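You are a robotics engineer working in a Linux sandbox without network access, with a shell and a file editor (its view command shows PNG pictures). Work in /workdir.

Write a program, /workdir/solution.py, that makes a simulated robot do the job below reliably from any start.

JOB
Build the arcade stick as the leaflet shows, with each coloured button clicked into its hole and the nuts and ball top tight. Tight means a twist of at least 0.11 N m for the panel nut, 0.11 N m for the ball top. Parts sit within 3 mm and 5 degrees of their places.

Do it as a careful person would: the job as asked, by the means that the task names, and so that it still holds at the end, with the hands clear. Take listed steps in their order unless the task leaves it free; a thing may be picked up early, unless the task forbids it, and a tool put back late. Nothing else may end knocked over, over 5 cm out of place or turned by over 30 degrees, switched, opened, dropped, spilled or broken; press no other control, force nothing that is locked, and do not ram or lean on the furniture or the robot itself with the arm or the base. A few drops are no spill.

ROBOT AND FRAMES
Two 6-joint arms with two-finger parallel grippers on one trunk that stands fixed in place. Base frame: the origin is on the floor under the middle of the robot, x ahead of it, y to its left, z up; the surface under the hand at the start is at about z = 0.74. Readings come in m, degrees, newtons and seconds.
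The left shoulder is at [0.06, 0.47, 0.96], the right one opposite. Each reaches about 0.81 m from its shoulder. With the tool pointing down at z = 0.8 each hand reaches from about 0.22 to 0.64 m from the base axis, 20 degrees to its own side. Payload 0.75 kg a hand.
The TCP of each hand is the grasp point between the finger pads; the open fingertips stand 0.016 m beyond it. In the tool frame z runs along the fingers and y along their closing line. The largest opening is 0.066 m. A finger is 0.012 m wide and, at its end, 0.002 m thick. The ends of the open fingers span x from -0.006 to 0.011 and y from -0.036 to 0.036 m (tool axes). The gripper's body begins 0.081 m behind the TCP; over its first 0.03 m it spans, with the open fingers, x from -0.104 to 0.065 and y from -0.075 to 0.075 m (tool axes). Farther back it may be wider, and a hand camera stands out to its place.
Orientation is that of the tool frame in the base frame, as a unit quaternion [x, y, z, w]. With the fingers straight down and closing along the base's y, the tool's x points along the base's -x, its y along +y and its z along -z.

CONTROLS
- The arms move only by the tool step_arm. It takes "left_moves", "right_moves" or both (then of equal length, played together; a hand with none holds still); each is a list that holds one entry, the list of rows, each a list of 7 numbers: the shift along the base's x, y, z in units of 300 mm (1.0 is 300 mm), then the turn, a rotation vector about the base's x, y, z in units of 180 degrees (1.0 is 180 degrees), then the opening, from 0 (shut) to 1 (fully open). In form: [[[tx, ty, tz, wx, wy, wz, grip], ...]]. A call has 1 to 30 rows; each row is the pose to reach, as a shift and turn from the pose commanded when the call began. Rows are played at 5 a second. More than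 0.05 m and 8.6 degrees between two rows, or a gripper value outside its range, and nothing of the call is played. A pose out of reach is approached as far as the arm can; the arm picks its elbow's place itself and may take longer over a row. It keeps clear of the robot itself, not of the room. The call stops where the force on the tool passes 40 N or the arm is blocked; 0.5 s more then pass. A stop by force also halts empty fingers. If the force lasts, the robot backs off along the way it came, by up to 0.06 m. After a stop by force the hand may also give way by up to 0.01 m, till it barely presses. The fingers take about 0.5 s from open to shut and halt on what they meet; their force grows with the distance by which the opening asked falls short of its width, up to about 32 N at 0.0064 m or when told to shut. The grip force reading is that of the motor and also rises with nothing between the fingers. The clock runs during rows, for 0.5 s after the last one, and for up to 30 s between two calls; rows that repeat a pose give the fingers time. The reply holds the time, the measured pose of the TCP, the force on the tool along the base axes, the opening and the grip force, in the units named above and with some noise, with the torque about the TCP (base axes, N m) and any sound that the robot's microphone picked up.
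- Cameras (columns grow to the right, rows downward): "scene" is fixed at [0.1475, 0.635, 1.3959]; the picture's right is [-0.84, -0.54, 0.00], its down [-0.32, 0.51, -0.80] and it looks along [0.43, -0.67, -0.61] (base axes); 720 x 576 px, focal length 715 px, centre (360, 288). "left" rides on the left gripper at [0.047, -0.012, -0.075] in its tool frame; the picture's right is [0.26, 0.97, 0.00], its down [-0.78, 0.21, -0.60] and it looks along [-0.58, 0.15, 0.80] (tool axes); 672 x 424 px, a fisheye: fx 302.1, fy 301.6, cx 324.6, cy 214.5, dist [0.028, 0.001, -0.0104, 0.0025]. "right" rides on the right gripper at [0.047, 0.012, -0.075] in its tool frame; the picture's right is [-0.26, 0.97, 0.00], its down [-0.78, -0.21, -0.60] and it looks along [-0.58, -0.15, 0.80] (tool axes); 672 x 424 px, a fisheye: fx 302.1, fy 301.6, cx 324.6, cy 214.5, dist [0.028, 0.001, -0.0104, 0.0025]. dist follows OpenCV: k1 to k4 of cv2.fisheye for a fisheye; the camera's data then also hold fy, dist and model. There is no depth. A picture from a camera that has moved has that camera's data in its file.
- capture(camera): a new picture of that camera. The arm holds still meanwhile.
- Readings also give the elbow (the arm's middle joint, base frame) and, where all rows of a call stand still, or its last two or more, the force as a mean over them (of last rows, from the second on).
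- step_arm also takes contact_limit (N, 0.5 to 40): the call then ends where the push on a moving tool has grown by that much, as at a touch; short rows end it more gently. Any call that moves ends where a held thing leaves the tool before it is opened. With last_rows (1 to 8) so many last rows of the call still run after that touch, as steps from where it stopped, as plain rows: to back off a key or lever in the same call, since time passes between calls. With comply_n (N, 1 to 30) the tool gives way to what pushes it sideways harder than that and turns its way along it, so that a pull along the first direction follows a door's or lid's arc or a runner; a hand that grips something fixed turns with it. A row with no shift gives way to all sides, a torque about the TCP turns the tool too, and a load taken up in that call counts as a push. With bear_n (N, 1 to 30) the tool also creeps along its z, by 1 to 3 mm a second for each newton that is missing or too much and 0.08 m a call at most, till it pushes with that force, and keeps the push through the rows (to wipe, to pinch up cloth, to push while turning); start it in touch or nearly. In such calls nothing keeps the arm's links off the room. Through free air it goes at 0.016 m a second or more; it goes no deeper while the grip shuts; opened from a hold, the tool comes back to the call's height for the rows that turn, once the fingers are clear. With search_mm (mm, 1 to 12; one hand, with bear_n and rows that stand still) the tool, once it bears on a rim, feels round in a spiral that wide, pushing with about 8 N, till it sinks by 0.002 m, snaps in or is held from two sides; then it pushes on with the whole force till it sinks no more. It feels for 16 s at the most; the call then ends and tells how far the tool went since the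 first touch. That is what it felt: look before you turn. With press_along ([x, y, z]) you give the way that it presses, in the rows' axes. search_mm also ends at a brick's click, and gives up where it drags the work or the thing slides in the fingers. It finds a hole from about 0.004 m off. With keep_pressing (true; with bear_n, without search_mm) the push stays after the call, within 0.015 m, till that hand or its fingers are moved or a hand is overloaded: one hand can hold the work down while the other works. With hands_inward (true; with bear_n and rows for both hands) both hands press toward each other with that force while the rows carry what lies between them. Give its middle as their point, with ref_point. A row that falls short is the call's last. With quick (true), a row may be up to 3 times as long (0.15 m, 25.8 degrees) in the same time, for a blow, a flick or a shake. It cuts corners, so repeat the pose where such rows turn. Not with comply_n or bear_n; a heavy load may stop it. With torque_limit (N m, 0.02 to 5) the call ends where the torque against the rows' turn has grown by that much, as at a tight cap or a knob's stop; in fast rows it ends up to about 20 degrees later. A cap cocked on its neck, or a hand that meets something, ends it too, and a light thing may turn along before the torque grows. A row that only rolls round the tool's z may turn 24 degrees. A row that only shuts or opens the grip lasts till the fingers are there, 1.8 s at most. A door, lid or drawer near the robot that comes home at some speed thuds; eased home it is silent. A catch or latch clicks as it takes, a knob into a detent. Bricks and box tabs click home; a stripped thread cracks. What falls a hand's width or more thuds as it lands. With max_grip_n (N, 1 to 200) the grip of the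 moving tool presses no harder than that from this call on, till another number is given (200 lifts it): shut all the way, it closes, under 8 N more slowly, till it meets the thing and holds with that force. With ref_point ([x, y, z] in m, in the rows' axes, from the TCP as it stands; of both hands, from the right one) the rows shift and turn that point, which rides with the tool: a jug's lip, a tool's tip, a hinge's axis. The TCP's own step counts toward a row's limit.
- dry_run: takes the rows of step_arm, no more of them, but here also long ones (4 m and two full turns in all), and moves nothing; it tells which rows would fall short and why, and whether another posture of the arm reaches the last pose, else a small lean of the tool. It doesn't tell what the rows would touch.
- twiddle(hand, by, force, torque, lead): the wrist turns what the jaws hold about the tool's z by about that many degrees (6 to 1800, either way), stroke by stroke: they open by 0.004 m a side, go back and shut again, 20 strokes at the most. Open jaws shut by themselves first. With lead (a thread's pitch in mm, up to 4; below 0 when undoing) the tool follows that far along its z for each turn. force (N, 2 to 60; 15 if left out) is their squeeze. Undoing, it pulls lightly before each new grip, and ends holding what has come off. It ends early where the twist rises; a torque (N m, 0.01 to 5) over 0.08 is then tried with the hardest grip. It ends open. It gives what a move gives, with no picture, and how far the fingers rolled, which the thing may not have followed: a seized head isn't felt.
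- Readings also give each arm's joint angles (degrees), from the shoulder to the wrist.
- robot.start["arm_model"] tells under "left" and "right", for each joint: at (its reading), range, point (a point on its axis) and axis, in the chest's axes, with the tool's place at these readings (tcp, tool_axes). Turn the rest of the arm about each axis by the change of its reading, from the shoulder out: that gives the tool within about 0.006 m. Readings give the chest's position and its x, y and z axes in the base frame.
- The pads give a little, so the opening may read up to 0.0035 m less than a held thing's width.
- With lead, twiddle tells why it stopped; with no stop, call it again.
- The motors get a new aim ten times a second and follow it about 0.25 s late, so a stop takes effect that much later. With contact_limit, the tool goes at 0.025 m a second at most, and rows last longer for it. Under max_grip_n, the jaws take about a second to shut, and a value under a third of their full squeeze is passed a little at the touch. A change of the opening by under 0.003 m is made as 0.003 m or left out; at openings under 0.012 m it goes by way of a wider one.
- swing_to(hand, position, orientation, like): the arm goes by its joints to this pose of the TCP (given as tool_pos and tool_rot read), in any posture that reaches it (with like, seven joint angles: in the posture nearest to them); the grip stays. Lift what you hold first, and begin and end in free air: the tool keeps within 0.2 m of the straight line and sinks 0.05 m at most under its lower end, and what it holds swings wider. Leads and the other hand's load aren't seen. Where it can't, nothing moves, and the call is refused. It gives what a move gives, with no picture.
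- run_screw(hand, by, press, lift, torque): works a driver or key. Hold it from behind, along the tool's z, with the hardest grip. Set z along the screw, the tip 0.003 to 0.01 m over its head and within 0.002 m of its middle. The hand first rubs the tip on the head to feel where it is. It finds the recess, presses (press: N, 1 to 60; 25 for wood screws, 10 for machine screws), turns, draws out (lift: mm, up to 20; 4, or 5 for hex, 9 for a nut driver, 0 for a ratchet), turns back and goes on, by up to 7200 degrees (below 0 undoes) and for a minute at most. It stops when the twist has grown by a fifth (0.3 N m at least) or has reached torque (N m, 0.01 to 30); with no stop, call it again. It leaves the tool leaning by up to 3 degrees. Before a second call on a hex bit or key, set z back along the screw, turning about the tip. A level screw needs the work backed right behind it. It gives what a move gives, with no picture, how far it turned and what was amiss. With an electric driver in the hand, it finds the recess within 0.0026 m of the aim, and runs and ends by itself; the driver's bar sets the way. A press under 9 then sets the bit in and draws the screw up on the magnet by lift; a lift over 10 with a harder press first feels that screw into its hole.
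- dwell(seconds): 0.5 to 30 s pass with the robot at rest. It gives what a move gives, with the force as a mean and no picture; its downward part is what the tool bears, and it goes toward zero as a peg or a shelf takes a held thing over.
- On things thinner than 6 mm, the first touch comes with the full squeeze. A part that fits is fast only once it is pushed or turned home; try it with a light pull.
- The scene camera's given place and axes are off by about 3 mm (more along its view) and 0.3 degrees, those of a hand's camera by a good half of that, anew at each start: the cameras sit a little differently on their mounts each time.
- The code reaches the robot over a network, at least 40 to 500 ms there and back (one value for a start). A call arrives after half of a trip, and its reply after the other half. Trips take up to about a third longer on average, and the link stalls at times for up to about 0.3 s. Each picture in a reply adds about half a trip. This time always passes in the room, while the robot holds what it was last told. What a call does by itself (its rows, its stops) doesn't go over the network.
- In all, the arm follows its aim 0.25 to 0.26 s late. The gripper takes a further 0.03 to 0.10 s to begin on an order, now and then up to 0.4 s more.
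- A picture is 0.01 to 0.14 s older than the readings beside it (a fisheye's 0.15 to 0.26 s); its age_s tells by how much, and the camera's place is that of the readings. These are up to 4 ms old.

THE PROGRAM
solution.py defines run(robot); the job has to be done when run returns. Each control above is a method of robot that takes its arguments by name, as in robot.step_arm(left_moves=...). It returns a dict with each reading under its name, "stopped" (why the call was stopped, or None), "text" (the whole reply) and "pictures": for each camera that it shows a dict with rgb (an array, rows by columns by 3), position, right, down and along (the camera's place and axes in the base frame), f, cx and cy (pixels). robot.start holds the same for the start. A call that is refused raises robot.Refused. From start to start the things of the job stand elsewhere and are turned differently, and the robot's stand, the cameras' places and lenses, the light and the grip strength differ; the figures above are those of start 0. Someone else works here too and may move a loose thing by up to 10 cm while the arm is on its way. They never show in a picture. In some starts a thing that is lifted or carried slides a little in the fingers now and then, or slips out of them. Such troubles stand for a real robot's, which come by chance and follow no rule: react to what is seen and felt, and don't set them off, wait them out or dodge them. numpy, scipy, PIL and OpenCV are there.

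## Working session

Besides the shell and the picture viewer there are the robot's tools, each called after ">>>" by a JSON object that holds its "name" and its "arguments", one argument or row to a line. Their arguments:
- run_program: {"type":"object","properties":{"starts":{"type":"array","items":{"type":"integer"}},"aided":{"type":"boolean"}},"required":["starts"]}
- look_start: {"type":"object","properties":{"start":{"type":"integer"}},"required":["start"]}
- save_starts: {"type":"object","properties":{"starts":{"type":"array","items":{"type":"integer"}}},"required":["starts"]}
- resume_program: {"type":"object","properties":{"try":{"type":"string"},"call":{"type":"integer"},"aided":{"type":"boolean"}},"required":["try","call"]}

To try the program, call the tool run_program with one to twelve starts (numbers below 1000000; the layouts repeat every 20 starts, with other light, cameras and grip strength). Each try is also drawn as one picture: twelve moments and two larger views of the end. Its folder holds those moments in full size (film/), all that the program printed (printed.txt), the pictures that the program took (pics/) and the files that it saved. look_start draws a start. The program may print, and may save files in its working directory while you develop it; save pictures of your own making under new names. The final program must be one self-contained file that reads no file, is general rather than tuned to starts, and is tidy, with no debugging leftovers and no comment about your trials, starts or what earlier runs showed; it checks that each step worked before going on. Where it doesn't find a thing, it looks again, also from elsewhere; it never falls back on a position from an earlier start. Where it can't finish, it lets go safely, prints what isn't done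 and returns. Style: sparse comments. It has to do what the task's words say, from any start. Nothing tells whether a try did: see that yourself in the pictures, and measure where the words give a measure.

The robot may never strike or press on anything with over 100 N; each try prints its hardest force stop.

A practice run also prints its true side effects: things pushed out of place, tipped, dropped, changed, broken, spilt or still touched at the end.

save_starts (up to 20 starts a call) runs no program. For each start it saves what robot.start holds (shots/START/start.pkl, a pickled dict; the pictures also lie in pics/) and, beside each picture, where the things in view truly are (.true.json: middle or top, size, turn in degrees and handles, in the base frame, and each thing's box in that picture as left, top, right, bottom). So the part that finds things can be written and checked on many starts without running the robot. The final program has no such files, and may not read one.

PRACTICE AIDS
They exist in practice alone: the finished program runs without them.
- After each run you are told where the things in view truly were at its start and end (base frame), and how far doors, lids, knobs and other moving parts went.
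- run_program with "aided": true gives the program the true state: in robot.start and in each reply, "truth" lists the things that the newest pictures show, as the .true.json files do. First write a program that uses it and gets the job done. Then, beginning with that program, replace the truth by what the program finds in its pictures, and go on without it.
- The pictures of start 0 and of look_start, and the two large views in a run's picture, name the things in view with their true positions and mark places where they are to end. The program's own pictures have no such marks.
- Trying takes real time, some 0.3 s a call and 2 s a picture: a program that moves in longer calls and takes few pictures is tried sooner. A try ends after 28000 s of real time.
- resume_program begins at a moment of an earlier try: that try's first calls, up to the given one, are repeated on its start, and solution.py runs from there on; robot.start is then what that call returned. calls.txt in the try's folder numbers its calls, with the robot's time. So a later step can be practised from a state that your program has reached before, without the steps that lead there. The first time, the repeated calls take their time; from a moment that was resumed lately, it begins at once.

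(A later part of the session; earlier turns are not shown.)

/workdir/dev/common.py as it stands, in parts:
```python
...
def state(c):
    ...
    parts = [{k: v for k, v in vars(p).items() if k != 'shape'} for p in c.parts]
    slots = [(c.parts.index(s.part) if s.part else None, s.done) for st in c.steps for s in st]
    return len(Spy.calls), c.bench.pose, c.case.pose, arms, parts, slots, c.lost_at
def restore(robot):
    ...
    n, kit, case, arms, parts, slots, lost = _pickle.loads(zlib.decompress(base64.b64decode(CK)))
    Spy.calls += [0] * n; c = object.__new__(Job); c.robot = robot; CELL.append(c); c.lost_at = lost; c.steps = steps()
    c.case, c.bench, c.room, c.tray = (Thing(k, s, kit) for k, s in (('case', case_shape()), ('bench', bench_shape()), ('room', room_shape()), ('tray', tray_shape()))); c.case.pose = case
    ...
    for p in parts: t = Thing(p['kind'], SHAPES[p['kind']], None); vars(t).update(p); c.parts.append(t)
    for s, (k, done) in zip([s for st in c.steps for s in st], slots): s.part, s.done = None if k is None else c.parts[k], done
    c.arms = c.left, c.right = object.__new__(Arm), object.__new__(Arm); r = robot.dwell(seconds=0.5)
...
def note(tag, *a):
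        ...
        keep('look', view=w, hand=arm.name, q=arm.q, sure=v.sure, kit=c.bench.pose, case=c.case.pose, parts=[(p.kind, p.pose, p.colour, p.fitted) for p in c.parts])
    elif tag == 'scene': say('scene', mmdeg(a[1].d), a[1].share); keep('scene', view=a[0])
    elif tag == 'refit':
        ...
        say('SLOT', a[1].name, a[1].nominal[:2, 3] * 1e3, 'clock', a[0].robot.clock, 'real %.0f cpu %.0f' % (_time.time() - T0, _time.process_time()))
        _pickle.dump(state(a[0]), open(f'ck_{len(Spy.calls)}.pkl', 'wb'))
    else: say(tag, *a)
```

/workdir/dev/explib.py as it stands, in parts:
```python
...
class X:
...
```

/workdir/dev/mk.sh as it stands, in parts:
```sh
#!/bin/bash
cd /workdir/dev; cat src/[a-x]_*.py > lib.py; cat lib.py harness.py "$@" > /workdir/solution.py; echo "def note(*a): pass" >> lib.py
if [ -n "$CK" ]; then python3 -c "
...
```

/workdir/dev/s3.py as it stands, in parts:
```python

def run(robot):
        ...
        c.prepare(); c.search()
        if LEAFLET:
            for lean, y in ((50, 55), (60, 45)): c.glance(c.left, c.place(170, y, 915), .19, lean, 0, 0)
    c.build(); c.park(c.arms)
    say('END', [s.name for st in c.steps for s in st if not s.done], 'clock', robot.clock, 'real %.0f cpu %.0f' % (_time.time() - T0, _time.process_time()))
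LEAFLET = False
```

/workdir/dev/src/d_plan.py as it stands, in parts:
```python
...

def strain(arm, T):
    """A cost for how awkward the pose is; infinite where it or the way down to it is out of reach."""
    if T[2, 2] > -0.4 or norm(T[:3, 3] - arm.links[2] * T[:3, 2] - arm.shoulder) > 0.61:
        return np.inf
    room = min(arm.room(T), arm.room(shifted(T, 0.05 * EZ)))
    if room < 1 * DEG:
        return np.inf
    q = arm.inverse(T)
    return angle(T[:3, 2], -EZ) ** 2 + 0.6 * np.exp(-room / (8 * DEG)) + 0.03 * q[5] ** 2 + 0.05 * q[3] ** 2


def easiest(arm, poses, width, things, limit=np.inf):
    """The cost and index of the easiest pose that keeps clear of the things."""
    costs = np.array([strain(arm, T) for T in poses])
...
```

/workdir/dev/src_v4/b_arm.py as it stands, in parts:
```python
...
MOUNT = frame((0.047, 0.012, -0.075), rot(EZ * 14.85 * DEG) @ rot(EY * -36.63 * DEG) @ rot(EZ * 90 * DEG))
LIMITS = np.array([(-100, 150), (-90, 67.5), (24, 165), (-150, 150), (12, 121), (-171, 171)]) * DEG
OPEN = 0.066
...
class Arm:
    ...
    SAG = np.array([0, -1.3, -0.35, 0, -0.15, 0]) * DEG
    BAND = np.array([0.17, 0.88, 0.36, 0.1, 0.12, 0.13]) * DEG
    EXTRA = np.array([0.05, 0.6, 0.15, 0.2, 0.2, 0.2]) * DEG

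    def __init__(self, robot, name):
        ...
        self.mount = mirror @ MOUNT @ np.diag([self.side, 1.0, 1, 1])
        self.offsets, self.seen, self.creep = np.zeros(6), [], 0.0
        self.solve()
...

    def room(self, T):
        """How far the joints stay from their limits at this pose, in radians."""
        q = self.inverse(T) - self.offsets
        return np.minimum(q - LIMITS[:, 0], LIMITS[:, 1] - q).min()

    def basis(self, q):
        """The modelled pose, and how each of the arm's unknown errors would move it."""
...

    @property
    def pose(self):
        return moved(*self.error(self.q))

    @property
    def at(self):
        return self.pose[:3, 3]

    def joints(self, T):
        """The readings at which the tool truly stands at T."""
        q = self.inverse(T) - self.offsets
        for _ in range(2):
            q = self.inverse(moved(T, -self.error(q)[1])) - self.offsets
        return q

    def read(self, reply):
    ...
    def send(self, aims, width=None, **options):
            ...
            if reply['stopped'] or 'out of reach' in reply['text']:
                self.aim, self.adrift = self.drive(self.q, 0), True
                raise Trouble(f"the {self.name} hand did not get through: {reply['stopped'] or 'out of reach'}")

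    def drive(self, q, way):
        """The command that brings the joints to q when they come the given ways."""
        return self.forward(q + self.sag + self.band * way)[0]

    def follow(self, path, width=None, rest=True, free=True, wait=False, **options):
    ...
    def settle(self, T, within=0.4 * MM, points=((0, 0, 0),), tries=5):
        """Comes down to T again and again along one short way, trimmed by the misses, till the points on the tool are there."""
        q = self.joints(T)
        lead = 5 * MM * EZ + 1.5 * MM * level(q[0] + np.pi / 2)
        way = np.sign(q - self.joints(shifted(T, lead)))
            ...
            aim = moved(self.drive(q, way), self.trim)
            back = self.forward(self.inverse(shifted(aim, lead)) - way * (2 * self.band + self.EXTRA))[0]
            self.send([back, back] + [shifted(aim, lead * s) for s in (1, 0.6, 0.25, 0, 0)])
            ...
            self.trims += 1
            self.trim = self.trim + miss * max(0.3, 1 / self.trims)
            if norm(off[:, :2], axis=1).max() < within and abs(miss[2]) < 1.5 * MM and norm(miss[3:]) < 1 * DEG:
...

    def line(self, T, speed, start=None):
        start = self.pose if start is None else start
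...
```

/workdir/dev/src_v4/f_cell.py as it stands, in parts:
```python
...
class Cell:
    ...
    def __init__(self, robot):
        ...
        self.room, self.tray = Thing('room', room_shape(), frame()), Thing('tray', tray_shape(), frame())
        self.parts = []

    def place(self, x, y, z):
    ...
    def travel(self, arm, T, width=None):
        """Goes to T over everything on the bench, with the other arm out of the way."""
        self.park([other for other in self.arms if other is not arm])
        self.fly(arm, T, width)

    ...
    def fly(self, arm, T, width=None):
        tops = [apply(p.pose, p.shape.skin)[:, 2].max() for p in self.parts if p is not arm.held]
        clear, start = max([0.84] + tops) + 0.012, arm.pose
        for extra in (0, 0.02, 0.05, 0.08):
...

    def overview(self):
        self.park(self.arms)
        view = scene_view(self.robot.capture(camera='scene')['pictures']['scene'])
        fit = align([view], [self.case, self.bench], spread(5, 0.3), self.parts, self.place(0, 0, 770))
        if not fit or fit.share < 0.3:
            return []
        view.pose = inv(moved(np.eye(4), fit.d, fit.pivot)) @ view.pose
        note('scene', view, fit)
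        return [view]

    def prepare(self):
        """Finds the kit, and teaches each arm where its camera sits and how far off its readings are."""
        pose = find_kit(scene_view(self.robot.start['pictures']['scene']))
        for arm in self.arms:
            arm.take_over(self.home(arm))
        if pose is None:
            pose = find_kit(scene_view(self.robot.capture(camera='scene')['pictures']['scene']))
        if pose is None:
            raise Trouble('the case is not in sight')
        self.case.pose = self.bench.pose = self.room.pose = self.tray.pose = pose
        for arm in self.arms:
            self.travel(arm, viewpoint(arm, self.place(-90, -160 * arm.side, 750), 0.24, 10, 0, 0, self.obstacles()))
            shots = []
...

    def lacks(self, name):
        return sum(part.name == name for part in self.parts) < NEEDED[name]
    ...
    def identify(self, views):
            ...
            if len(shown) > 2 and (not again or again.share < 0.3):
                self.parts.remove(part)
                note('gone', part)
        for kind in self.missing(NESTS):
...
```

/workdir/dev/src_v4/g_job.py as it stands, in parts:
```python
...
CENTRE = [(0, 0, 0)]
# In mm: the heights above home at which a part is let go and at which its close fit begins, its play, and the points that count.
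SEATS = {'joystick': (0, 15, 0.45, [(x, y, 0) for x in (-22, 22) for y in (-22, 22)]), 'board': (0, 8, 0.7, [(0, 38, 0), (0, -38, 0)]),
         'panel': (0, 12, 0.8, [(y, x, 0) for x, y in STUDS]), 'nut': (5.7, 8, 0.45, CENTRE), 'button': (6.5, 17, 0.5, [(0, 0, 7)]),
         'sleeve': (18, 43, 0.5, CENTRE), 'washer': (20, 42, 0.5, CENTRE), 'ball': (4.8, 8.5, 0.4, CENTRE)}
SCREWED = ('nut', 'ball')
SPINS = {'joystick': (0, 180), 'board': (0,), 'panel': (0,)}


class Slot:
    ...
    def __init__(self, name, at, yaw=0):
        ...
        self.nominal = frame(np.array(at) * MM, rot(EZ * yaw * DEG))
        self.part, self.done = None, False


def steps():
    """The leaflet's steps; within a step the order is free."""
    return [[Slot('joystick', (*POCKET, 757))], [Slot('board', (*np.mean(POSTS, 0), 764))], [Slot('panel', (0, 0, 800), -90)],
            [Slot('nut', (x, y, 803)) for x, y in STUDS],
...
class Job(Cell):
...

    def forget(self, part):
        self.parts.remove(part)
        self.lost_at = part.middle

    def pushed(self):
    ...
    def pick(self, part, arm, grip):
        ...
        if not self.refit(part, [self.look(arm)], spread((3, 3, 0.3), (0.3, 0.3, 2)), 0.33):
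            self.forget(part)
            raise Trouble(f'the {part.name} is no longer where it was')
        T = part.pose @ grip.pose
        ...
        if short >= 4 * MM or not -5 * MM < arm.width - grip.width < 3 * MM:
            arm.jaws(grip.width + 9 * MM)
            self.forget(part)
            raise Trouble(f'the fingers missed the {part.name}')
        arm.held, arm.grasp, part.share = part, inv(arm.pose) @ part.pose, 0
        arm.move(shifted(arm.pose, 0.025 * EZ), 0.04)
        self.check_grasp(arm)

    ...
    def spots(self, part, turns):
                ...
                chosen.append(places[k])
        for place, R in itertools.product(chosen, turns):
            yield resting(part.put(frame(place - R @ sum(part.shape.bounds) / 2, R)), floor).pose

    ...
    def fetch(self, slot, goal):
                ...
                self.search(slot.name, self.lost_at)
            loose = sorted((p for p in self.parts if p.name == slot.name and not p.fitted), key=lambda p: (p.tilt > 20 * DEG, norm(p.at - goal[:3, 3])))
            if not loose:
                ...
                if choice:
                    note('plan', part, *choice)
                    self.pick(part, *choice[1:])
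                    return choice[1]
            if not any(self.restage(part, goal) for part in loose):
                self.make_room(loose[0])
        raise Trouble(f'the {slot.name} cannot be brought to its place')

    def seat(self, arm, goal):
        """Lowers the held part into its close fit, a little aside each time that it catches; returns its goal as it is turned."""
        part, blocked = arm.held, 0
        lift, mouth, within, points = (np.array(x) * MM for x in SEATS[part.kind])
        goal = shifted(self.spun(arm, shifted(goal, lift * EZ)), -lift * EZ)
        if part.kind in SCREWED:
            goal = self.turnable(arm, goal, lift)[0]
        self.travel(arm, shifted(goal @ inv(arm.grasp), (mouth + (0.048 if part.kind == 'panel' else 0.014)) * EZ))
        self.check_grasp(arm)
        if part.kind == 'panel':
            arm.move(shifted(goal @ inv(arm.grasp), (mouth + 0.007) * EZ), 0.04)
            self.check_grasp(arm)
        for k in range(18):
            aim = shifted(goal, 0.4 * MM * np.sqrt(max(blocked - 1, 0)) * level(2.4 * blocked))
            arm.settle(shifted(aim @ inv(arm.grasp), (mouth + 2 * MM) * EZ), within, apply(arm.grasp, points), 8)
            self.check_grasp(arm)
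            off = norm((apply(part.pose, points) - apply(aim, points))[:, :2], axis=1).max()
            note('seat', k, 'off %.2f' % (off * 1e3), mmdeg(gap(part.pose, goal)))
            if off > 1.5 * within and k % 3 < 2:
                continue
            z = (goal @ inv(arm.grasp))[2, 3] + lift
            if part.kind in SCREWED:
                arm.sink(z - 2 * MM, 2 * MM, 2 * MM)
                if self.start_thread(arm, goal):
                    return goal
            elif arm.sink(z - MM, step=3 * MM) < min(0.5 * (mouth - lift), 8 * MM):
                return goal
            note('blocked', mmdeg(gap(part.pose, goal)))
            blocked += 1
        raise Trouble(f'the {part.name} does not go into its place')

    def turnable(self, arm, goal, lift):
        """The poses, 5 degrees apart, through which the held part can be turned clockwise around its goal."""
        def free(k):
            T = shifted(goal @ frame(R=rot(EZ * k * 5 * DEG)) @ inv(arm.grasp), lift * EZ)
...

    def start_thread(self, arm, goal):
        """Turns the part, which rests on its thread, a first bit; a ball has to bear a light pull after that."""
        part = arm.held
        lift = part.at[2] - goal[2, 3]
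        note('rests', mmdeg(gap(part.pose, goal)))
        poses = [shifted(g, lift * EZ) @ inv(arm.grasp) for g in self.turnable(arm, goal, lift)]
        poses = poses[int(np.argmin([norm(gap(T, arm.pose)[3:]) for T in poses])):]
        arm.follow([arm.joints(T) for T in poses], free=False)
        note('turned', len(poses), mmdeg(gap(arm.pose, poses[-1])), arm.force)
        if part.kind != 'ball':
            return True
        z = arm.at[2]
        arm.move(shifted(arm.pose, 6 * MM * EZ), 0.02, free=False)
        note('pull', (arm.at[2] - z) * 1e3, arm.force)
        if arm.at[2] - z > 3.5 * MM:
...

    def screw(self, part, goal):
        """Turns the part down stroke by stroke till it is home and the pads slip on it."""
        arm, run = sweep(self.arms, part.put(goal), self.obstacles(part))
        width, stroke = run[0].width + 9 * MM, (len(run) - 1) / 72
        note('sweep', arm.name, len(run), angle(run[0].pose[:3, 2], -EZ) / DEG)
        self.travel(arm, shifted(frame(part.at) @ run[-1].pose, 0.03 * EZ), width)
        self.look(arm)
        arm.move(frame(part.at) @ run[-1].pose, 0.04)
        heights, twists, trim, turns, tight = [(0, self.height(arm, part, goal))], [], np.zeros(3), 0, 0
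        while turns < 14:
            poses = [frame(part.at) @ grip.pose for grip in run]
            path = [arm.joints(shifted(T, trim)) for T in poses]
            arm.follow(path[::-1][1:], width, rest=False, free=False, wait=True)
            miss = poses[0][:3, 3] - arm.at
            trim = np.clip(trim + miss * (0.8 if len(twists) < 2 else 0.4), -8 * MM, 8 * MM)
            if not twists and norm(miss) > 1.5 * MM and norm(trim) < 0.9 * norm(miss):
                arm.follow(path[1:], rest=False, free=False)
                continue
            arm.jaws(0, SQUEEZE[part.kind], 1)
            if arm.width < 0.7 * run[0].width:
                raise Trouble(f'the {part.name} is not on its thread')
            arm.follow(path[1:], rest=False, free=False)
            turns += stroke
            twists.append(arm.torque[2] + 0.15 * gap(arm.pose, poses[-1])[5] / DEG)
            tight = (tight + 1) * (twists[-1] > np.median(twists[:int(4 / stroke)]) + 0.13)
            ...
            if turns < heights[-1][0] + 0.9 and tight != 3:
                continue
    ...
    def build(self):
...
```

View /workdir/v/a.png

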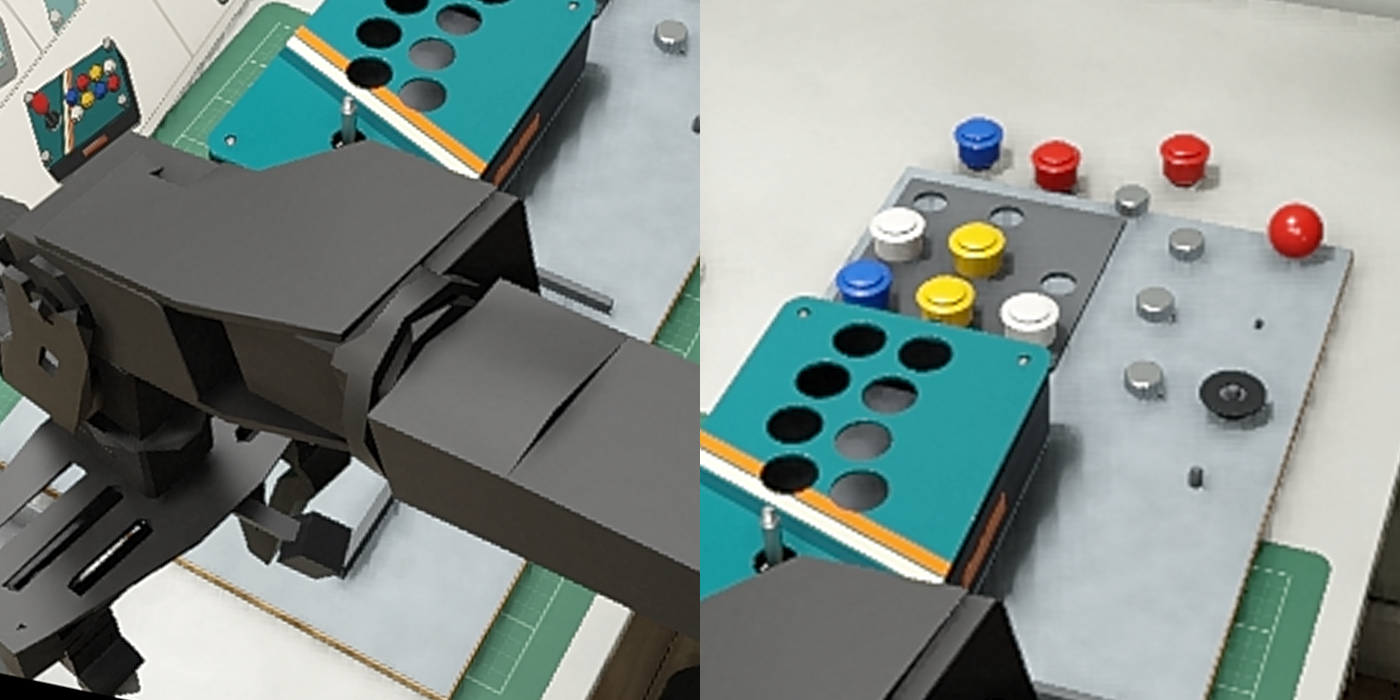

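```bash
cd /workdir/dev; cat > ed.py <<'E'
def sub(p, *pairs):
    p='/workdir/dev/src/'+p; s=open(p).read()
    for a,b in zip(pairs[::2],pairs[1::2]):
        assert s.count(a)==1,(s.count(a),a)
        s=s.replace(a,b)
    open(p,'w').write(s)
def func(p,name,new):
    import re
    p='/workdir/dev/src/'+p; s=open(p).read()
    m=re.search(r'^( *)def '+name+r'\(.*?(?=^\1(?:def |@)|^\S|\Z)',s,re.S|re.M) if re.search(r'^ +def '+name+r'\(',s,re.M) else re.search(r'^()def '+name+r'\(.*?\n(?=^\S|\Z)',s,re.S|re.M)
    tail=m.group(0)[len(m.group(0).rstrip('\n')):]
    open(p,'w').write(s[:m.start()]+new.strip('\n')+tail+s[m.end():] if new else s[:m.start()]+s[m.end():])
E
python3 - <<'E'
from ed import *
sub('b_arm.py','(-150, 150), (12, 121)','(-160, 160), (12, 121)',
'BAND = np.array([0.17, 0.88,','BAND = np.array([0.17, 0.92,',
"self.offsets, self.seen, self.creep = np.zeros(6), [], 0.0","self.offsets, self.seen, self.creep, self.shunned = np.zeros(6), [], 0.0, []",
"""                self.aim, self.adrift = self.drive(self.q, 0), True
""","""                self.shunned.append(self.inverse(aims[-1]))
                self.aim, self.adrift = self.forward(self.q)[0] if reply['stopped'] else self.drive(self.q, 0), True
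""",
"""        return self.forward(q + self.sag + self.band * way)[0]
""","""        return self.forward(q + (self.sag + self.band * way) * self.burden(q))[0]

    def burden(self, q):
        \"\"\"The shoulder's sag and band grow with the lever of the arm's weight.\"\"\"
        lever = 0.53 * np.sin(q[1] + self.crook) + 0.32 * np.sin(q[1] + q[2]) + 0.15 * np.sin(q[1] + q[2] + q[4] * np.cos(q[3]))
        return np.array([1, (0.1 + lever) / 0.9, 1, 1, 1, 1])
""",
"way * (2 * self.band + self.EXTRA))[0]","way * (2 * self.band * self.burden(q) + self.EXTRA))[0]",
"""        q = self.joints(T)
        lead =""","""        self.reaches(T)
        q = self.joints(T)
        lead =""",
"self.trim = self.trim + miss * max(0.3, 1 / self.trims)","self.trim = np.clip(self.trim + miss * max(0.3, 1 / self.trims), -self.TRIM, self.TRIM)",
"    EXTRA = np","    TRIM = np.repeat([7 * MM, 1.5 * DEG], 3)\n    EXTRA = np",
"""    def line(self, T""","""    def pull(self):
        \"\"\"Pulls lightly on what the fingers hold; tells whether it comes along.\"\"\"
        start = self.pose
        for height in (5 * MM, 9 * MM):
            self.move(shifted(start, height * EZ), 0.02, free=False)
            note('pull', (self.at - start[:3, 3]) * 1e3, self.force)
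            if self.at[2] - start[2, 3] > 3 * MM:
                return True
        self.move(start, 0.02, free=False)
        return False

    def line(self, T""")
func('b_arm.py','room','''
    def room(self, T, bend=12 * DEG):
        """How far the joints stay from their limits, and the wrist from the trunk, in radians. The wrist has to keep a bend."""
        q = self.inverse(T) - self.offsets
        ahead = T[0, 3] - self.links[2] * T[0, 2]
        return min(np.delete(q - LIMITS[:, 0], 4).min(), q[4] - bend, (LIMITS[:, 1] - q).min(), (ahead - 0.09) / 0.3)

    def reaches(self, T):
        if self.room(T, 0) < -3 * DEG:
            raise Trouble(f'the {self.name} hand does not reach that far')
''')
func('d_plan.py','strain','''
def strain(arm, T):
    """A cost for how awkward the pose is; infinite where it or the way down to it is out of reach."""
    stretch = norm(T[:3, 3] - arm.links[2] * T[:3, 2] - arm.shoulder)
    if T[2, 2] > -0.4 or stretch > 0.61:
        return np.inf
    room = min(arm.room(P, 4 * DEG) for P in (T, shifted(T, 0.05 * EZ)))
    if room < 1 * DEG:
        return np.inf
    q = arm.inverse(T)
    limits = 0.6 * np.exp(-room / (8 * DEG)) + np.exp((stretch - 0.595) / 0.012) + 0.03 * q[5] ** 2 + 0.05 * q[3] ** 2
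    return angle(T[:3, 2], -EZ) ** 2 + limits + sum(0.5 * np.exp(-(norm(q - s) / 0.25) ** 2) for s in arm.shunned)
''')
sub('f_cell.py',"clear, start = max([0.84] + tops) + 0.012, arm.pose","clear, start = max([0.835] + tops) + 0.022, arm.pose",
"""        self.park([other for other in self.arms if other is not arm])
""","""        arm.reaches(T)
        self.park([other for other in self.arms if other is not arm])
""")
func('f_cell.py','overview','''
    def overview(self):
        """The scene camera's view, in a list. The first one finds the camera by the kit; later ones find the case if it was pushed."""
        self.park(self.arms)
        view = scene_view(self.robot.capture(camera='scene')['pictures']['scene'])
        stick, loose = [self.case] + [p for p in self.parts if p.fitted], [p for p in self.parts if not p.fitted]
        if self.scene is None:
            fit = align([view], [self.case, self.bench], spread(5, 0.3), self.parts, self.place(0, 0, 770))
            if not fit or fit.share < 0.3:
                return []
            self.scene = inv(moved(np.eye(4), fit.d, fit.pivot)) @ view.pose
        view.pose = self.scene
        fit = align([view], stick, spread((5, 5, 0.2), (0.05, 0.05, 1.5)), loose, self.case.at + RIM * EZ)
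        note('scene', view, fit)
        if fit and fit.share > 0.3 and norm(fit.d * (1, 1, 0, 0, 0, 0.12)) > 1.5 * MM:
            for thing in stick:
                thing.pose = moved(thing.pose, fit.d * (1, 1, 0, 0, 0, 1), fit.pivot)
            for arm in self.arms:
                arm.seen, arm.creep = [s for s in arm.seen if not s[3]], 1.0
                arm.solve()
        return [view]
''')
sub('f_cell.py',"        self.parts = []\n","        self.parts, self.scene = [], None\n")
E
python3 - <<'E'
import sys; sys.path.insert(0,'/workdir/dev')
from ed import *
sub('g_job.py',
"# In mm: the heights above home at which a part is let go and at which its close fit begins, its play, and the points that count.",
"# In mm: the heights above home at which a part is let go and at which it is lined up, its play, and the points that count.",
"'joystick': (0, 15, 0.45,","'joystick': (0, 18.5, 0.45,","'board': (0, 8, 0.7","'board': (0, 11, 0.7","'panel': (0, 12, 0.8","'panel': (0, 18, 0.8",
"'nut': (5.7, 8, 0.45","'nut': (5.7, 11, 0.45","'button': (6.5, 17, 0.5","'button': (6.5, 20, 0.5","'sleeve': (18, 43, 0.5","'sleeve': (18, 47, 0.5",
"'washer': (20, 42, 0.5","'washer': (20, 46, 0.5","'ball': (4.8, 8.5, 0.4","'ball': (4.8, 12, 0.4",
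"(*POCKET, 757)","(*POCKET, 758)",
"""        self.part, self.done = None, False
""","""        self.part, self.done, self.tries = None, False, 0
""",
"""        self.parts.remove(part)
        self.lost_at""","""        self.parts.remove(part)
        self.lost_at""",
"""            arm.jaws(grip.width + 9 * MM)
            self.forget(part)
""","""            arm.jaws(grip.width + 9 * MM)
            arm.shunned.append(arm.inverse(T))
            self.forget(part)
""",
"""        arm.move(shifted(arm.pose, 0.025 * EZ), 0.04)
""","""        if self.case.distance(part.at[None])[0] < 0.04 and part.at[2] > 0.772 and part.size < 0.05 and not arm.pull():
            self.release(arm)
            raise Trouble(f'the {part.name} sits fast')
        arm.move(arm.within_reach(shifted(arm.pose, 0.025 * EZ)), 0.04)
""",
"""        for place, R in itertools.product(chosen, turns):
""","""        if part.kind == 'panel':
            yield frame(self.place(*NESTS['panel']), self.bench.pose[:3, :3] @ rot(EZ * -90 * DEG))
        for place, R in itertools.product(chosen, turns):
""")
func('g_job.py','seat','''
    def seat(self, arm, goal):
        """Lowers the held part into its close fit, a little aside each time that it catches; returns its goal as it is turned."""
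        part = arm.held
        lift, hover, within, points = (np.array(x) * MM for x in SEATS[part.kind])
        goal = shifted(self.spun(arm, shifted(goal, lift * EZ)), -lift * EZ)
        if part.kind in SCREWED:
            goal = self.turnable(arm, goal, lift)[0]
        above = 0.066 if part.kind == 'panel' else hover + 0.012
        self.travel(arm, shifted(goal @ inv(arm.grasp), above * EZ))
        self.check_grasp(arm)
        if part.kind == 'panel':
            arm.settle(shifted(goal @ inv(arm.grasp), 0.06 * EZ), 2 * MM, apply(arm.grasp, points))
            arm.sink(arm.at[2] - 0.036, 8 * MM, 0.012)
        for k in range(12):
            aim = shifted(goal, 0.4 * MM * np.sqrt(max(k - 1, 0)) * level(2.4 * k))
            for again in range(3):
                arm.settle(shifted(aim @ inv(arm.grasp), hover * EZ), within, apply(arm.grasp, points), 8)
                if not again:
                    self.check_grasp(arm)
                off = norm((apply(part.pose, points) - apply(aim, points))[:, :2], axis=1).max()
                note('seat', k, 'off %.2f' % (off * 1e3), mmdeg(gap(part.pose, goal)))
                if off < 1.4 * within:
                    break
            z = arm.at[2] - part.at[2] + goal[2, 3] + lift
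            if part.kind in SCREWED:
                arm.sink(z - 2 * MM, 2 * MM, 2.5 * MM)
                if self.start_thread(arm, goal):
                    return goal
            elif arm.sink(z - MM, step=3 * MM) < min(0.4 * (hover - lift), 8 * MM):
                return goal
            note('blocked', mmdeg(gap(part.pose, goal)))
        raise Trouble(f'the {part.name} does not go into its place')
''')
func('g_job.py','start_thread','''
    def start_thread(self, arm, goal):
        """Turns the part, which rests on its thread, a first bit; tells whether it then bears a light pull."""
        lift = arm.held.at[2] - goal[2, 3]
        note('rests', mmdeg(gap(arm.held.pose, goal)))
        poses = [shifted(g, lift * EZ) @ inv(arm.grasp) for g in self.turnable(arm, goal, lift)]
        poses = poses[int(np.argmin([norm(gap(T, arm.pose)[3:]) for T in poses])):]
        arm.follow([arm.joints(T) for T in poses], free=False)
        note('turned', len(poses), mmdeg(gap(arm.pose, poses[-1])), arm.force)
        if not arm.pull():
            return True
        arm.follow(arm.line(shifted(arm.pose, 0.008 * EZ), 0.05) + [arm.joints(shifted(T, 0.012 * EZ)) for T in poses[::-1]])
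        return False
''')
func('g_job.py','height','')
func('g_job.py','screw','''
    def screw(self, part, goal):
        """Turns the part down stroke by stroke till the twist has risen and the pads slip on it."""
        arm, run = sweep(self.arms, part.put(goal), self.obstacles(part))
        width, stroke = run[0].width + 9 * MM, (len(run) - 1) / 72
        note('sweep', arm.name, len(run), angle(run[0].pose[:3, 2], -EZ) / DEG)
        height = np.clip(part.at[2] - goal[2, 3], 0, SEATS[part.kind][0] * MM)
        self.travel(arm, shifted(frame(goal[:3, 3]) @ run[-1].pose, 0.03 * EZ), width)
        self.look(arm)
        arm.move(shifted(frame(goal[:3, 3]) @ run[-1].pose, (height + 3 * MM) * EZ), 0.04)
        twists, trim, tight, returns = [], np.zeros(3), 0, 0
        while tight * stroke < 0.5 and len(twists) * stroke < 8:
            poses = [frame(goal[:3, 3] + max(0, height - 0.9 * MM * stroke * len(twists)) * EZ) @ grip.pose for grip in run]
            path = [arm.joints(shifted(T, trim)) for T in poses]
            arm.follow(path[::-1][1:], width, rest=False, free=False, wait=True)
            miss, returns = poses[0][:3, 3] - arm.at, returns + 1
            trim = np.clip(trim + miss * (0.8 if returns < 3 else 0.4), -8 * MM, 8 * MM)
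            if returns < 3 and norm(miss) > 2.5 * MM:
                arm.follow(path[1:], rest=False, free=False)
                continue
            arm.follow(path[1:], 0, rest=False, free=False, wait=True, max_grip_n=SQUEEZE[part.kind])
            if arm.width < 0.7 * run[0].width:
                break
            twists.append(arm.torque[2] + 0.15 * gap(arm.pose, poses[-1])[5] / DEG)
            tight = (tight + 1) * (twists[-1] > np.median(twists[:int(4 / stroke)]) + 0.13)
            note('stroke', '%.2f' % (len(twists) * stroke), miss * 1e3, mmdeg(gap(arm.pose, poses[-1])), arm.force, '%.2f' % twists[-1], tight)
        arm.jaws(width, rows=1)
        arm.move(arm.within_reach(shifted(arm.pose, 0.035 * EZ)), 0.05, free=False)
        part.pose = goal
''')
func('g_job.py','press','''
    def press(self, part):
        """Pushes a button home with shut fingers; tells whether it clicked."""
        poses = [shifted(part.pose, 0.011 * EZ) @ grip.pose for group in grips('button') for grip in group[::3]]
        choices = [(*easiest(arm, poses, 0, self.obstacles(part)), arm) for arm in self.arms]
        _, k, arm = min(choices, key=lambda c: c[0] + 0.5 * (norm(c[2].at - part.at) > 0.15))
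        if k is None:
            raise Trouble(f'no hand can press the {part.name}')
        self.travel(arm, shifted(poses[k], 0.012 * EZ), 0)
        arm.settle(shifted(poses[k], 2 * MM * EZ), 1.5 * MM, [PAD], 3)
        arm.heard, before = '', arm.force[2]
        for _ in range(20):
            arm.send([arm.nudged(np.r_[-3 * MM * s * EZ, 0, 0, 0]) for s in (0.5, 1, 1)])
            note('press', (arm.at - poses[k][:3, 3]) * 1e3, arm.force, arm.heard)
            if 'snap' in arm.heard or arm.force[2] - before > 25:
                break
        arm.move(shifted(poses[k], 0.015 * EZ), 0.05, free=False)
        return 'snap' in arm.heard
''')
func('g_job.py','sits','''
    def sits(self, slot, views, high):
        """Whether the pictures show the slot's part in its place, or at most so high above it."""
        part = slot.part
        if not self.refit(part, views, spread((1.5, 1.5, 3), 1.5)):
            return False
        off = gap(part.pose, self.goal(slot))
        twist = wrap(off[5], np.pi if part.kind == 'joystick' else 2 * np.pi) * (part.kind in SPINS)
        note('sits', mmdeg(off))
        return norm(off[:2]) < 2.5 * MM and off[2] < high and part.tilt < 6 * DEG and abs(twist) < 3 * DEG

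    def examine(self, slot, high):
        return self.sits(slot, self.inspect(slot.part.middle, 0.13 + 0.5 * slot.part.size), high)
''')
func('g_job.py','fill','''
    def insert(self, slot):
        """Fetches the slot's part and lets it go in its place."""
        if slot.kind in ('sleeve', 'ball'):
            self.find_shaft()
        lift = SEATS[slot.kind][0] * MM
        arm = self.fetch(slot, shifted(self.goal(slot), lift * EZ))
        goal = self.seat(arm, self.goal(slot))
        slot.part = arm.held
        self.release(arm)
        slot.part.pose = shifted(goal, lift * EZ * (slot.kind in FASTENED))
        return self.sits(slot, [self.look(arm)], (0.012 if slot.kind in FASTENED else 2.5 * MM))

    def fill(self, slot):
        """Puts the slot's part in, unless it is there already, and fastens it."""
        goal, high = self.goal(slot), 0.009 if slot.kind in FASTENED else 2.5 * MM
        slot.tries += 1
        if slot.tries % 3 == 0 and slot.kind in FASTENED:
            slot.part = None
        elif not slot.part:
            slot.part = next((p for p in self.loose(slot) if norm((p.at - goal[:3, 3]) * (1, 1, 0.25)) < 3 * MM), None)
        if (slot.part or not self.insert(slot)) and not self.examine(slot, high):
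            self.forget(slot.part)
            raise Trouble(f'the {slot.name} does not sit right')
        if slot.kind in SCREWED:
            self.screw(slot.part, self.goal(slot))
        clicked = slot.kind == 'button' and self.press(slot.part)
        if slot.kind in FASTENED and not clicked and not self.examine(slot, 1.5 * MM):
            raise Trouble(f'the {slot.name} is not home')
        if slot.kind != 'joystick':
            slot.part.pose = self.goal(slot)
        slot.part.fitted = slot.done = True
        for arm in self.arms:
            arm.creep += {'panel': 1, 'nut': 1, 'button': 0.3}.get(slot.kind, 0)
''')
func('g_job.py','forget','''
    @property
    def slots(self):
        return sum(self.steps, [])

    def loose(self, slot):
        """The parts that would do for the slot and have no place yet."""
        return [p for p in self.parts if p.name == slot.name and all(p is not s.part for s in self.slots)]

    def forget(self, part):
        self.parts.remove(part)
        self.lost_at = part.middle
        for slot in self.slots:
            slot.part = None if slot.part is part else slot.part
''')
func('g_job.py','pushed','')
sub('g_job.py',"SCREWED = ('nut', 'ball')\n","SCREWED = ('nut', 'ball')\nFASTENED = SCREWED + ('button',)\n",
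"sorted((p for p in self.parts if p.name == slot.name and not p.fitted), key","sorted(self.loose(slot), key",
"""                    note('plan', part, *choice)
""","""                    note('plan', part, *choice)
                    if part.kind == 'panel':
                        self.travel(choice[1], shifted(goal @ choice[2].pose, 0.02 * EZ), 0.045)
                        self.look(choice[1])
""",
"for slot in step * 6:","for slot in [slot for slot in step for _ in range(4)] * 2:",
"""                        self.free_hands()
            if""","""                        self.free_hands()
                        self.overview()
            if""")
sub('f_cell.py',"                self.parts.remove(part)\n","                self.forget(part)\n","    def lacks(self, name):","    def forget(self, part):\n        self.parts.remove(part)\n\n    def lacks(self, name):")
E
grep -n "NESTS" src/*.py | head; grep -n "'panel':" src/e_find.py src/g_job.py | head
```

```text
src/f_cell.py:5:NESTS = {'board': (-150, 90, 760), 'panel': (-35, 238, 763.5), 'washer': (-167, -165, 760)}
src/f_cell.py:185:        for kind in self.missing(NESTS):
src/f_cell.py:186:            part = Thing(kind, SHAPES[kind], frame(self.place(*NESTS[kind]), self.bench.pose[:3, :3]))
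src/g_job.py:122:            yield frame(self.place(*NESTS['panel']), self.bench.pose[:3, :3] @ rot(EZ * -90 * DEG))
src/e_find.py:5:         'joystick': (0, 15, 32, 70, 95, 120), 'board': (0, 15), 'panel': (0, 8)}
src/e_find.py:87:    spins = {'joystick': range(0, 180, 15), 'board': range(0, 360, 12), 'panel': range(0, 360, 4)}.get(kind, (0,))
src/g_job.py:3:SQUEEZE = {'joystick': 32, 'board': 25, 'panel': 32, 'nut': 20, 'button': 15, 'sleeve': 12, 'washer': 6, 'ball': 15}
src/g_job.py:7:         'panel': (0, 18, 0.8, [(y, x, 0) for x, y in STUDS]), 'nut': (5.7, 11, 0.45, CENTRE), 'button': (6.5, 20, 0.5, [(0, 0, 7)]),
src/g_job.py:11:SPINS = {'joystick': (0, 180), 'board': (0,), 'panel': (0,)}
src/g_job.py:121:        if part.kind == 'panel':
src/g_job.py:186:                    if part.kind == 'panel':
src/g_job.py:205:        if part.kind == 'panel':
src/g_job.py:348:            arm.creep += {'panel': 1, 'nut': 1, 'button': 0.3}.get(slot.kind, 0)
```

```bash
cd /workdir/dev; python3 - <<'E'
from ed import *
sub('g_job.py',"self.bench.pose[:3, :3] @ rot(EZ * -90 * DEG))","self.bench.pose[:3, :3])")
func('b_arm.py','room','''
    def room(self, T):
        """How far the joints stay from their limits, and the wrist from the trunk, in radians."""
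        q = self.inverse(T) - self.offsets
        return min(np.minimum(q - LIMITS[:, 0], LIMITS[:, 1] - q).min(), (T[0, 3] - self.links[2] * T[0, 2] - 0.09) / 0.3)
''')
sub('b_arm.py',"self.room(T, 0) < -3 * DEG","self.room(T) < -3 * DEG")
sub('d_plan.py',"min(arm.room(P, 4 * DEG) for P in (T, shifted(T, 0.05 * EZ)))","min(arm.room(T), arm.room(shifted(T, 0.05 * EZ)))")
E
./mk.sh common.py s3.py; cat > t.py <<'E'
from rl import *
a=Arm(Fake(4),'left')
for x,y in ((.45,-.01),(.45,-.06),(.5,-.01),(.5,-.06),(.55,-.01),(.6,-.01)):
    kit=frame((x,y,0)); things=[Thing('case',case_shape(),kit),Thing('bench',bench_shape(),kit),Thing('room',room_shape(),kit),Thing('joystick',SHAPES['joystick'],kit@frame((.002,.07,.758)))]
    part=Thing('panel',SHAPES['panel'],kit@frame(np.array(NESTS['panel'])*MM)); goal=kit@frame((0,0,.8),rot(EZ*-90*DEG))
    c=plan([a],part,goal,things); g=c[2]
    print(x,y,'%.2f'%c[0],'lean %.0f'%(angle(g.pose[:3,2],-EZ)/DEG),apply(g.pose,PAD)*1e3,(a.inverse(part.pose@g.pose)/DEG).round(),(a.inverse(goal@g.pose)/DEG).round(),'own %.1f'%(1e3*(lambda P:part.distance(P[P[:,2]<9][-100:]).min())(apply(part.pose@g.pose,hand_points(.016,-1)[0]))))
E
python3 t.py
```

```text
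0.45 -0.01 0.53 lean 20 [ 3.  7. -3.] [ -43.   34.  101.   27.   50. -113.] [-52.  53.  57.   6.  52. -18.] own 53.0
0.45 -0.06 0.99 lean 30 [ 3.  7. -3.] [ -51.   42.   89.   34.   61. -124.] [-56.  56.  53.  14.  43. -26.] own 37.9
0.5 -0.01 0.88 lean 25 [ 3.  7. -3.] [ -41.   41.   90.   31.   55. -112.] [-49.  57.  49.   6.  50. -14.] own 45.9
0.5 -0.06 1.52 lean 40 [ 3.  7. -3.] [ -50.   51.   76.   42.   70. -124.] [-53.  58.  53.  19.  31. -29.] own 21.1
0.55 -0.01 1.38 lean 35 [ 3.  7. -3.] [ -41.   49.   77.   40.   63. -115.] [-46.  59.  48.   8.  38. -13.] own 29.5
0.6 -0.01 2.39 lean 45 [ 3.  7. -3.] [ -40.   59.   61.   48.   71. -114.] [-42.  64.  43.   8.  28. -10.] own 12.9
```

```bash
cd /workdir/dev; python3 - <<'E'
s=open('common.py').read()
s=s.replace("s.done) for st in c.steps for s in st]\n    return len(Spy.calls), c.bench.pose, c.case.pose, arms, parts, slots, c.lost_at","s.done, s.tries) for s in c.slots]\n    return len(Spy.calls), c.bench.pose, c.case.pose, arms, parts, slots, {k: v for k, v in vars(c).items() if k in ('lost_at', 'scene')}")
s=s.replace("c.lost_at = lost;","vars(c).update(lost);").replace("for s, (k, done) in zip([s for st in c.steps for s in st], slots): s.part, s.done = None if k is None else c.parts[k], done","for s, (k, s.done, s.tries) in zip(c.slots, slots): s.part = None if k is None else c.parts[k]")
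s=s.replace("say('scene', mmdeg(a[1].d), a[1].share)","say('scene', *((mmdeg(a[1].d), a[1].share) if a[1] else ()))")
s=s.replace("""        _pickle.dump(state""","""        say('truth', [(x['name'][:9], x['centre'], x['yaw'], x['tilt']) for x in a[0].robot.truth or () if x['name'] == 'top panel' or x['centre'][2] > .79])
        _pickle.dump(state""")
open('common.py','w').write(s)
s=open('s3.py').read()
s=s.replace("""        if LEAFLET:
            for lean, y in ((50, 55), (60, 45)): c.glance(c.left, c.place(170, y, 915), .19, lean, 0, 0)
""","").replace("LEAFLET = False\n","")
open('s3.py','w').write(s)
E
./mk.sh common.py s3.py; cat s3.py; cat dry.py | head -40
```

```text
def run(robot):
    robot = Spy(robot)
    if 'CK' in globals(): c = restore(robot)
    else:
        c = Job(robot); CELL.append(c); keep('truth', truth=robot.truth)
        c.prepare(); c.search()
    c.build(); c.park(c.arms)
    say('END', [s.name for st in c.steps for s in st if not s.done], 'clock', robot.clock, 'real %.0f cpu %.0f' % (_time.time() - T0, _time.process_time()))
# planning only: parts are moved by fiat
from rl import *
import sys,time,lib
def load(path,st):
    n,kit,case,arms,parts,slots,lost=pickle.load(open(path,'rb')); c=Dry(Fake(st))
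    c.bench.pose=c.room.pose=c.tray.pose=kit; c.case.pose=case
    for a,s in zip(c.arms,arms): vars(a).update(s)
    for p in parts: t=Thing(p['kind'],SHAPES[p['kind']],None); vars(t).update(p); c.parts.append(t)
    for s,(k,done) in zip([s for st in c.steps for s in st],slots): s.part,s.done=None if k is None else c.parts[k],done
    return c
class Dry(Job):
    def K(s,p): return (apply(inv(s.bench.pose),p)*1e3).round().astype(int)
    def pick(s,part,arm,grip):
        arm.held,arm.grasp,arm.width=part,inv(grip.pose),grip.width; T=part.pose@grip.pose
        s.out.append(f"{part.name[:3]}{s.K(part.middle)[:2]}t{part.tilt/DEG:.0f} {arm.name[0]}{angle(T[:3,2],-EZ)/DEG:.0f}")
    def set_down(s,arm,pose):
        p=arm.held; p.pose=s.spun(arm,pose); arm.held=None
        if p.tilt>45*DEG and p.kind=='button': p.pose=resting(p.put(frame(p.at,rot(EZ*heading(p.axis))@rot(EY*82*DEG))),[s.bench]).pose
    def search(s,*a): pass
    def fill(s,slot):
        s.out=[]; t=time.time(); lift=SEATS[slot.kind][0]*MM; goal=s.goal(slot)
        arm=s.fetch(slot,shifted(goal,lift*EZ)); g=shifted(s.spun(arm,shifted(goal,lift*EZ)),-lift*EZ); p=slot.part=arm.held
        if slot.kind in SCREWED: s.out.append(f"turn{len(s.turnable(arm,g,lift))}")
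        p.pose=g; arm.held=None
        if slot.kind in SCREWED: a,run=sweep(s.arms,p,s.obstacles(p)); s.out.append(f"sweep {a.name[0]}{angle(run[0].pose[:3,2],-EZ)/DEG:.0f}x{len(run)*5-5}")
        p.fitted=slot.done=True; print('  ',' > '.join(s.out),'%.0fs'%(time.time()-t) if time.time()-t>4 else '',end=';',flush=True)
if __name__=='__main__':
    for run,st in eval(sys.argv[1]):
        c=load(sorted(glob.glob(rdir(run,st)+'/ck_*.pkl'),key=lambda f:int(f.split('_')[-1][:-4]))[0],st); print('\n==',st)
        if st==4:
            for col,at,R in (('yellow',(-19,-366,755),rot(EZ*250*DEG)@rot(EY*82*DEG)),('white',(13,-366,755),np.eye(3))):
                c.parts.append(Thing('button',SHAPES['button'],frame(c.place(*at)-R@(0,0,.015),R),col))
        c.build()
```

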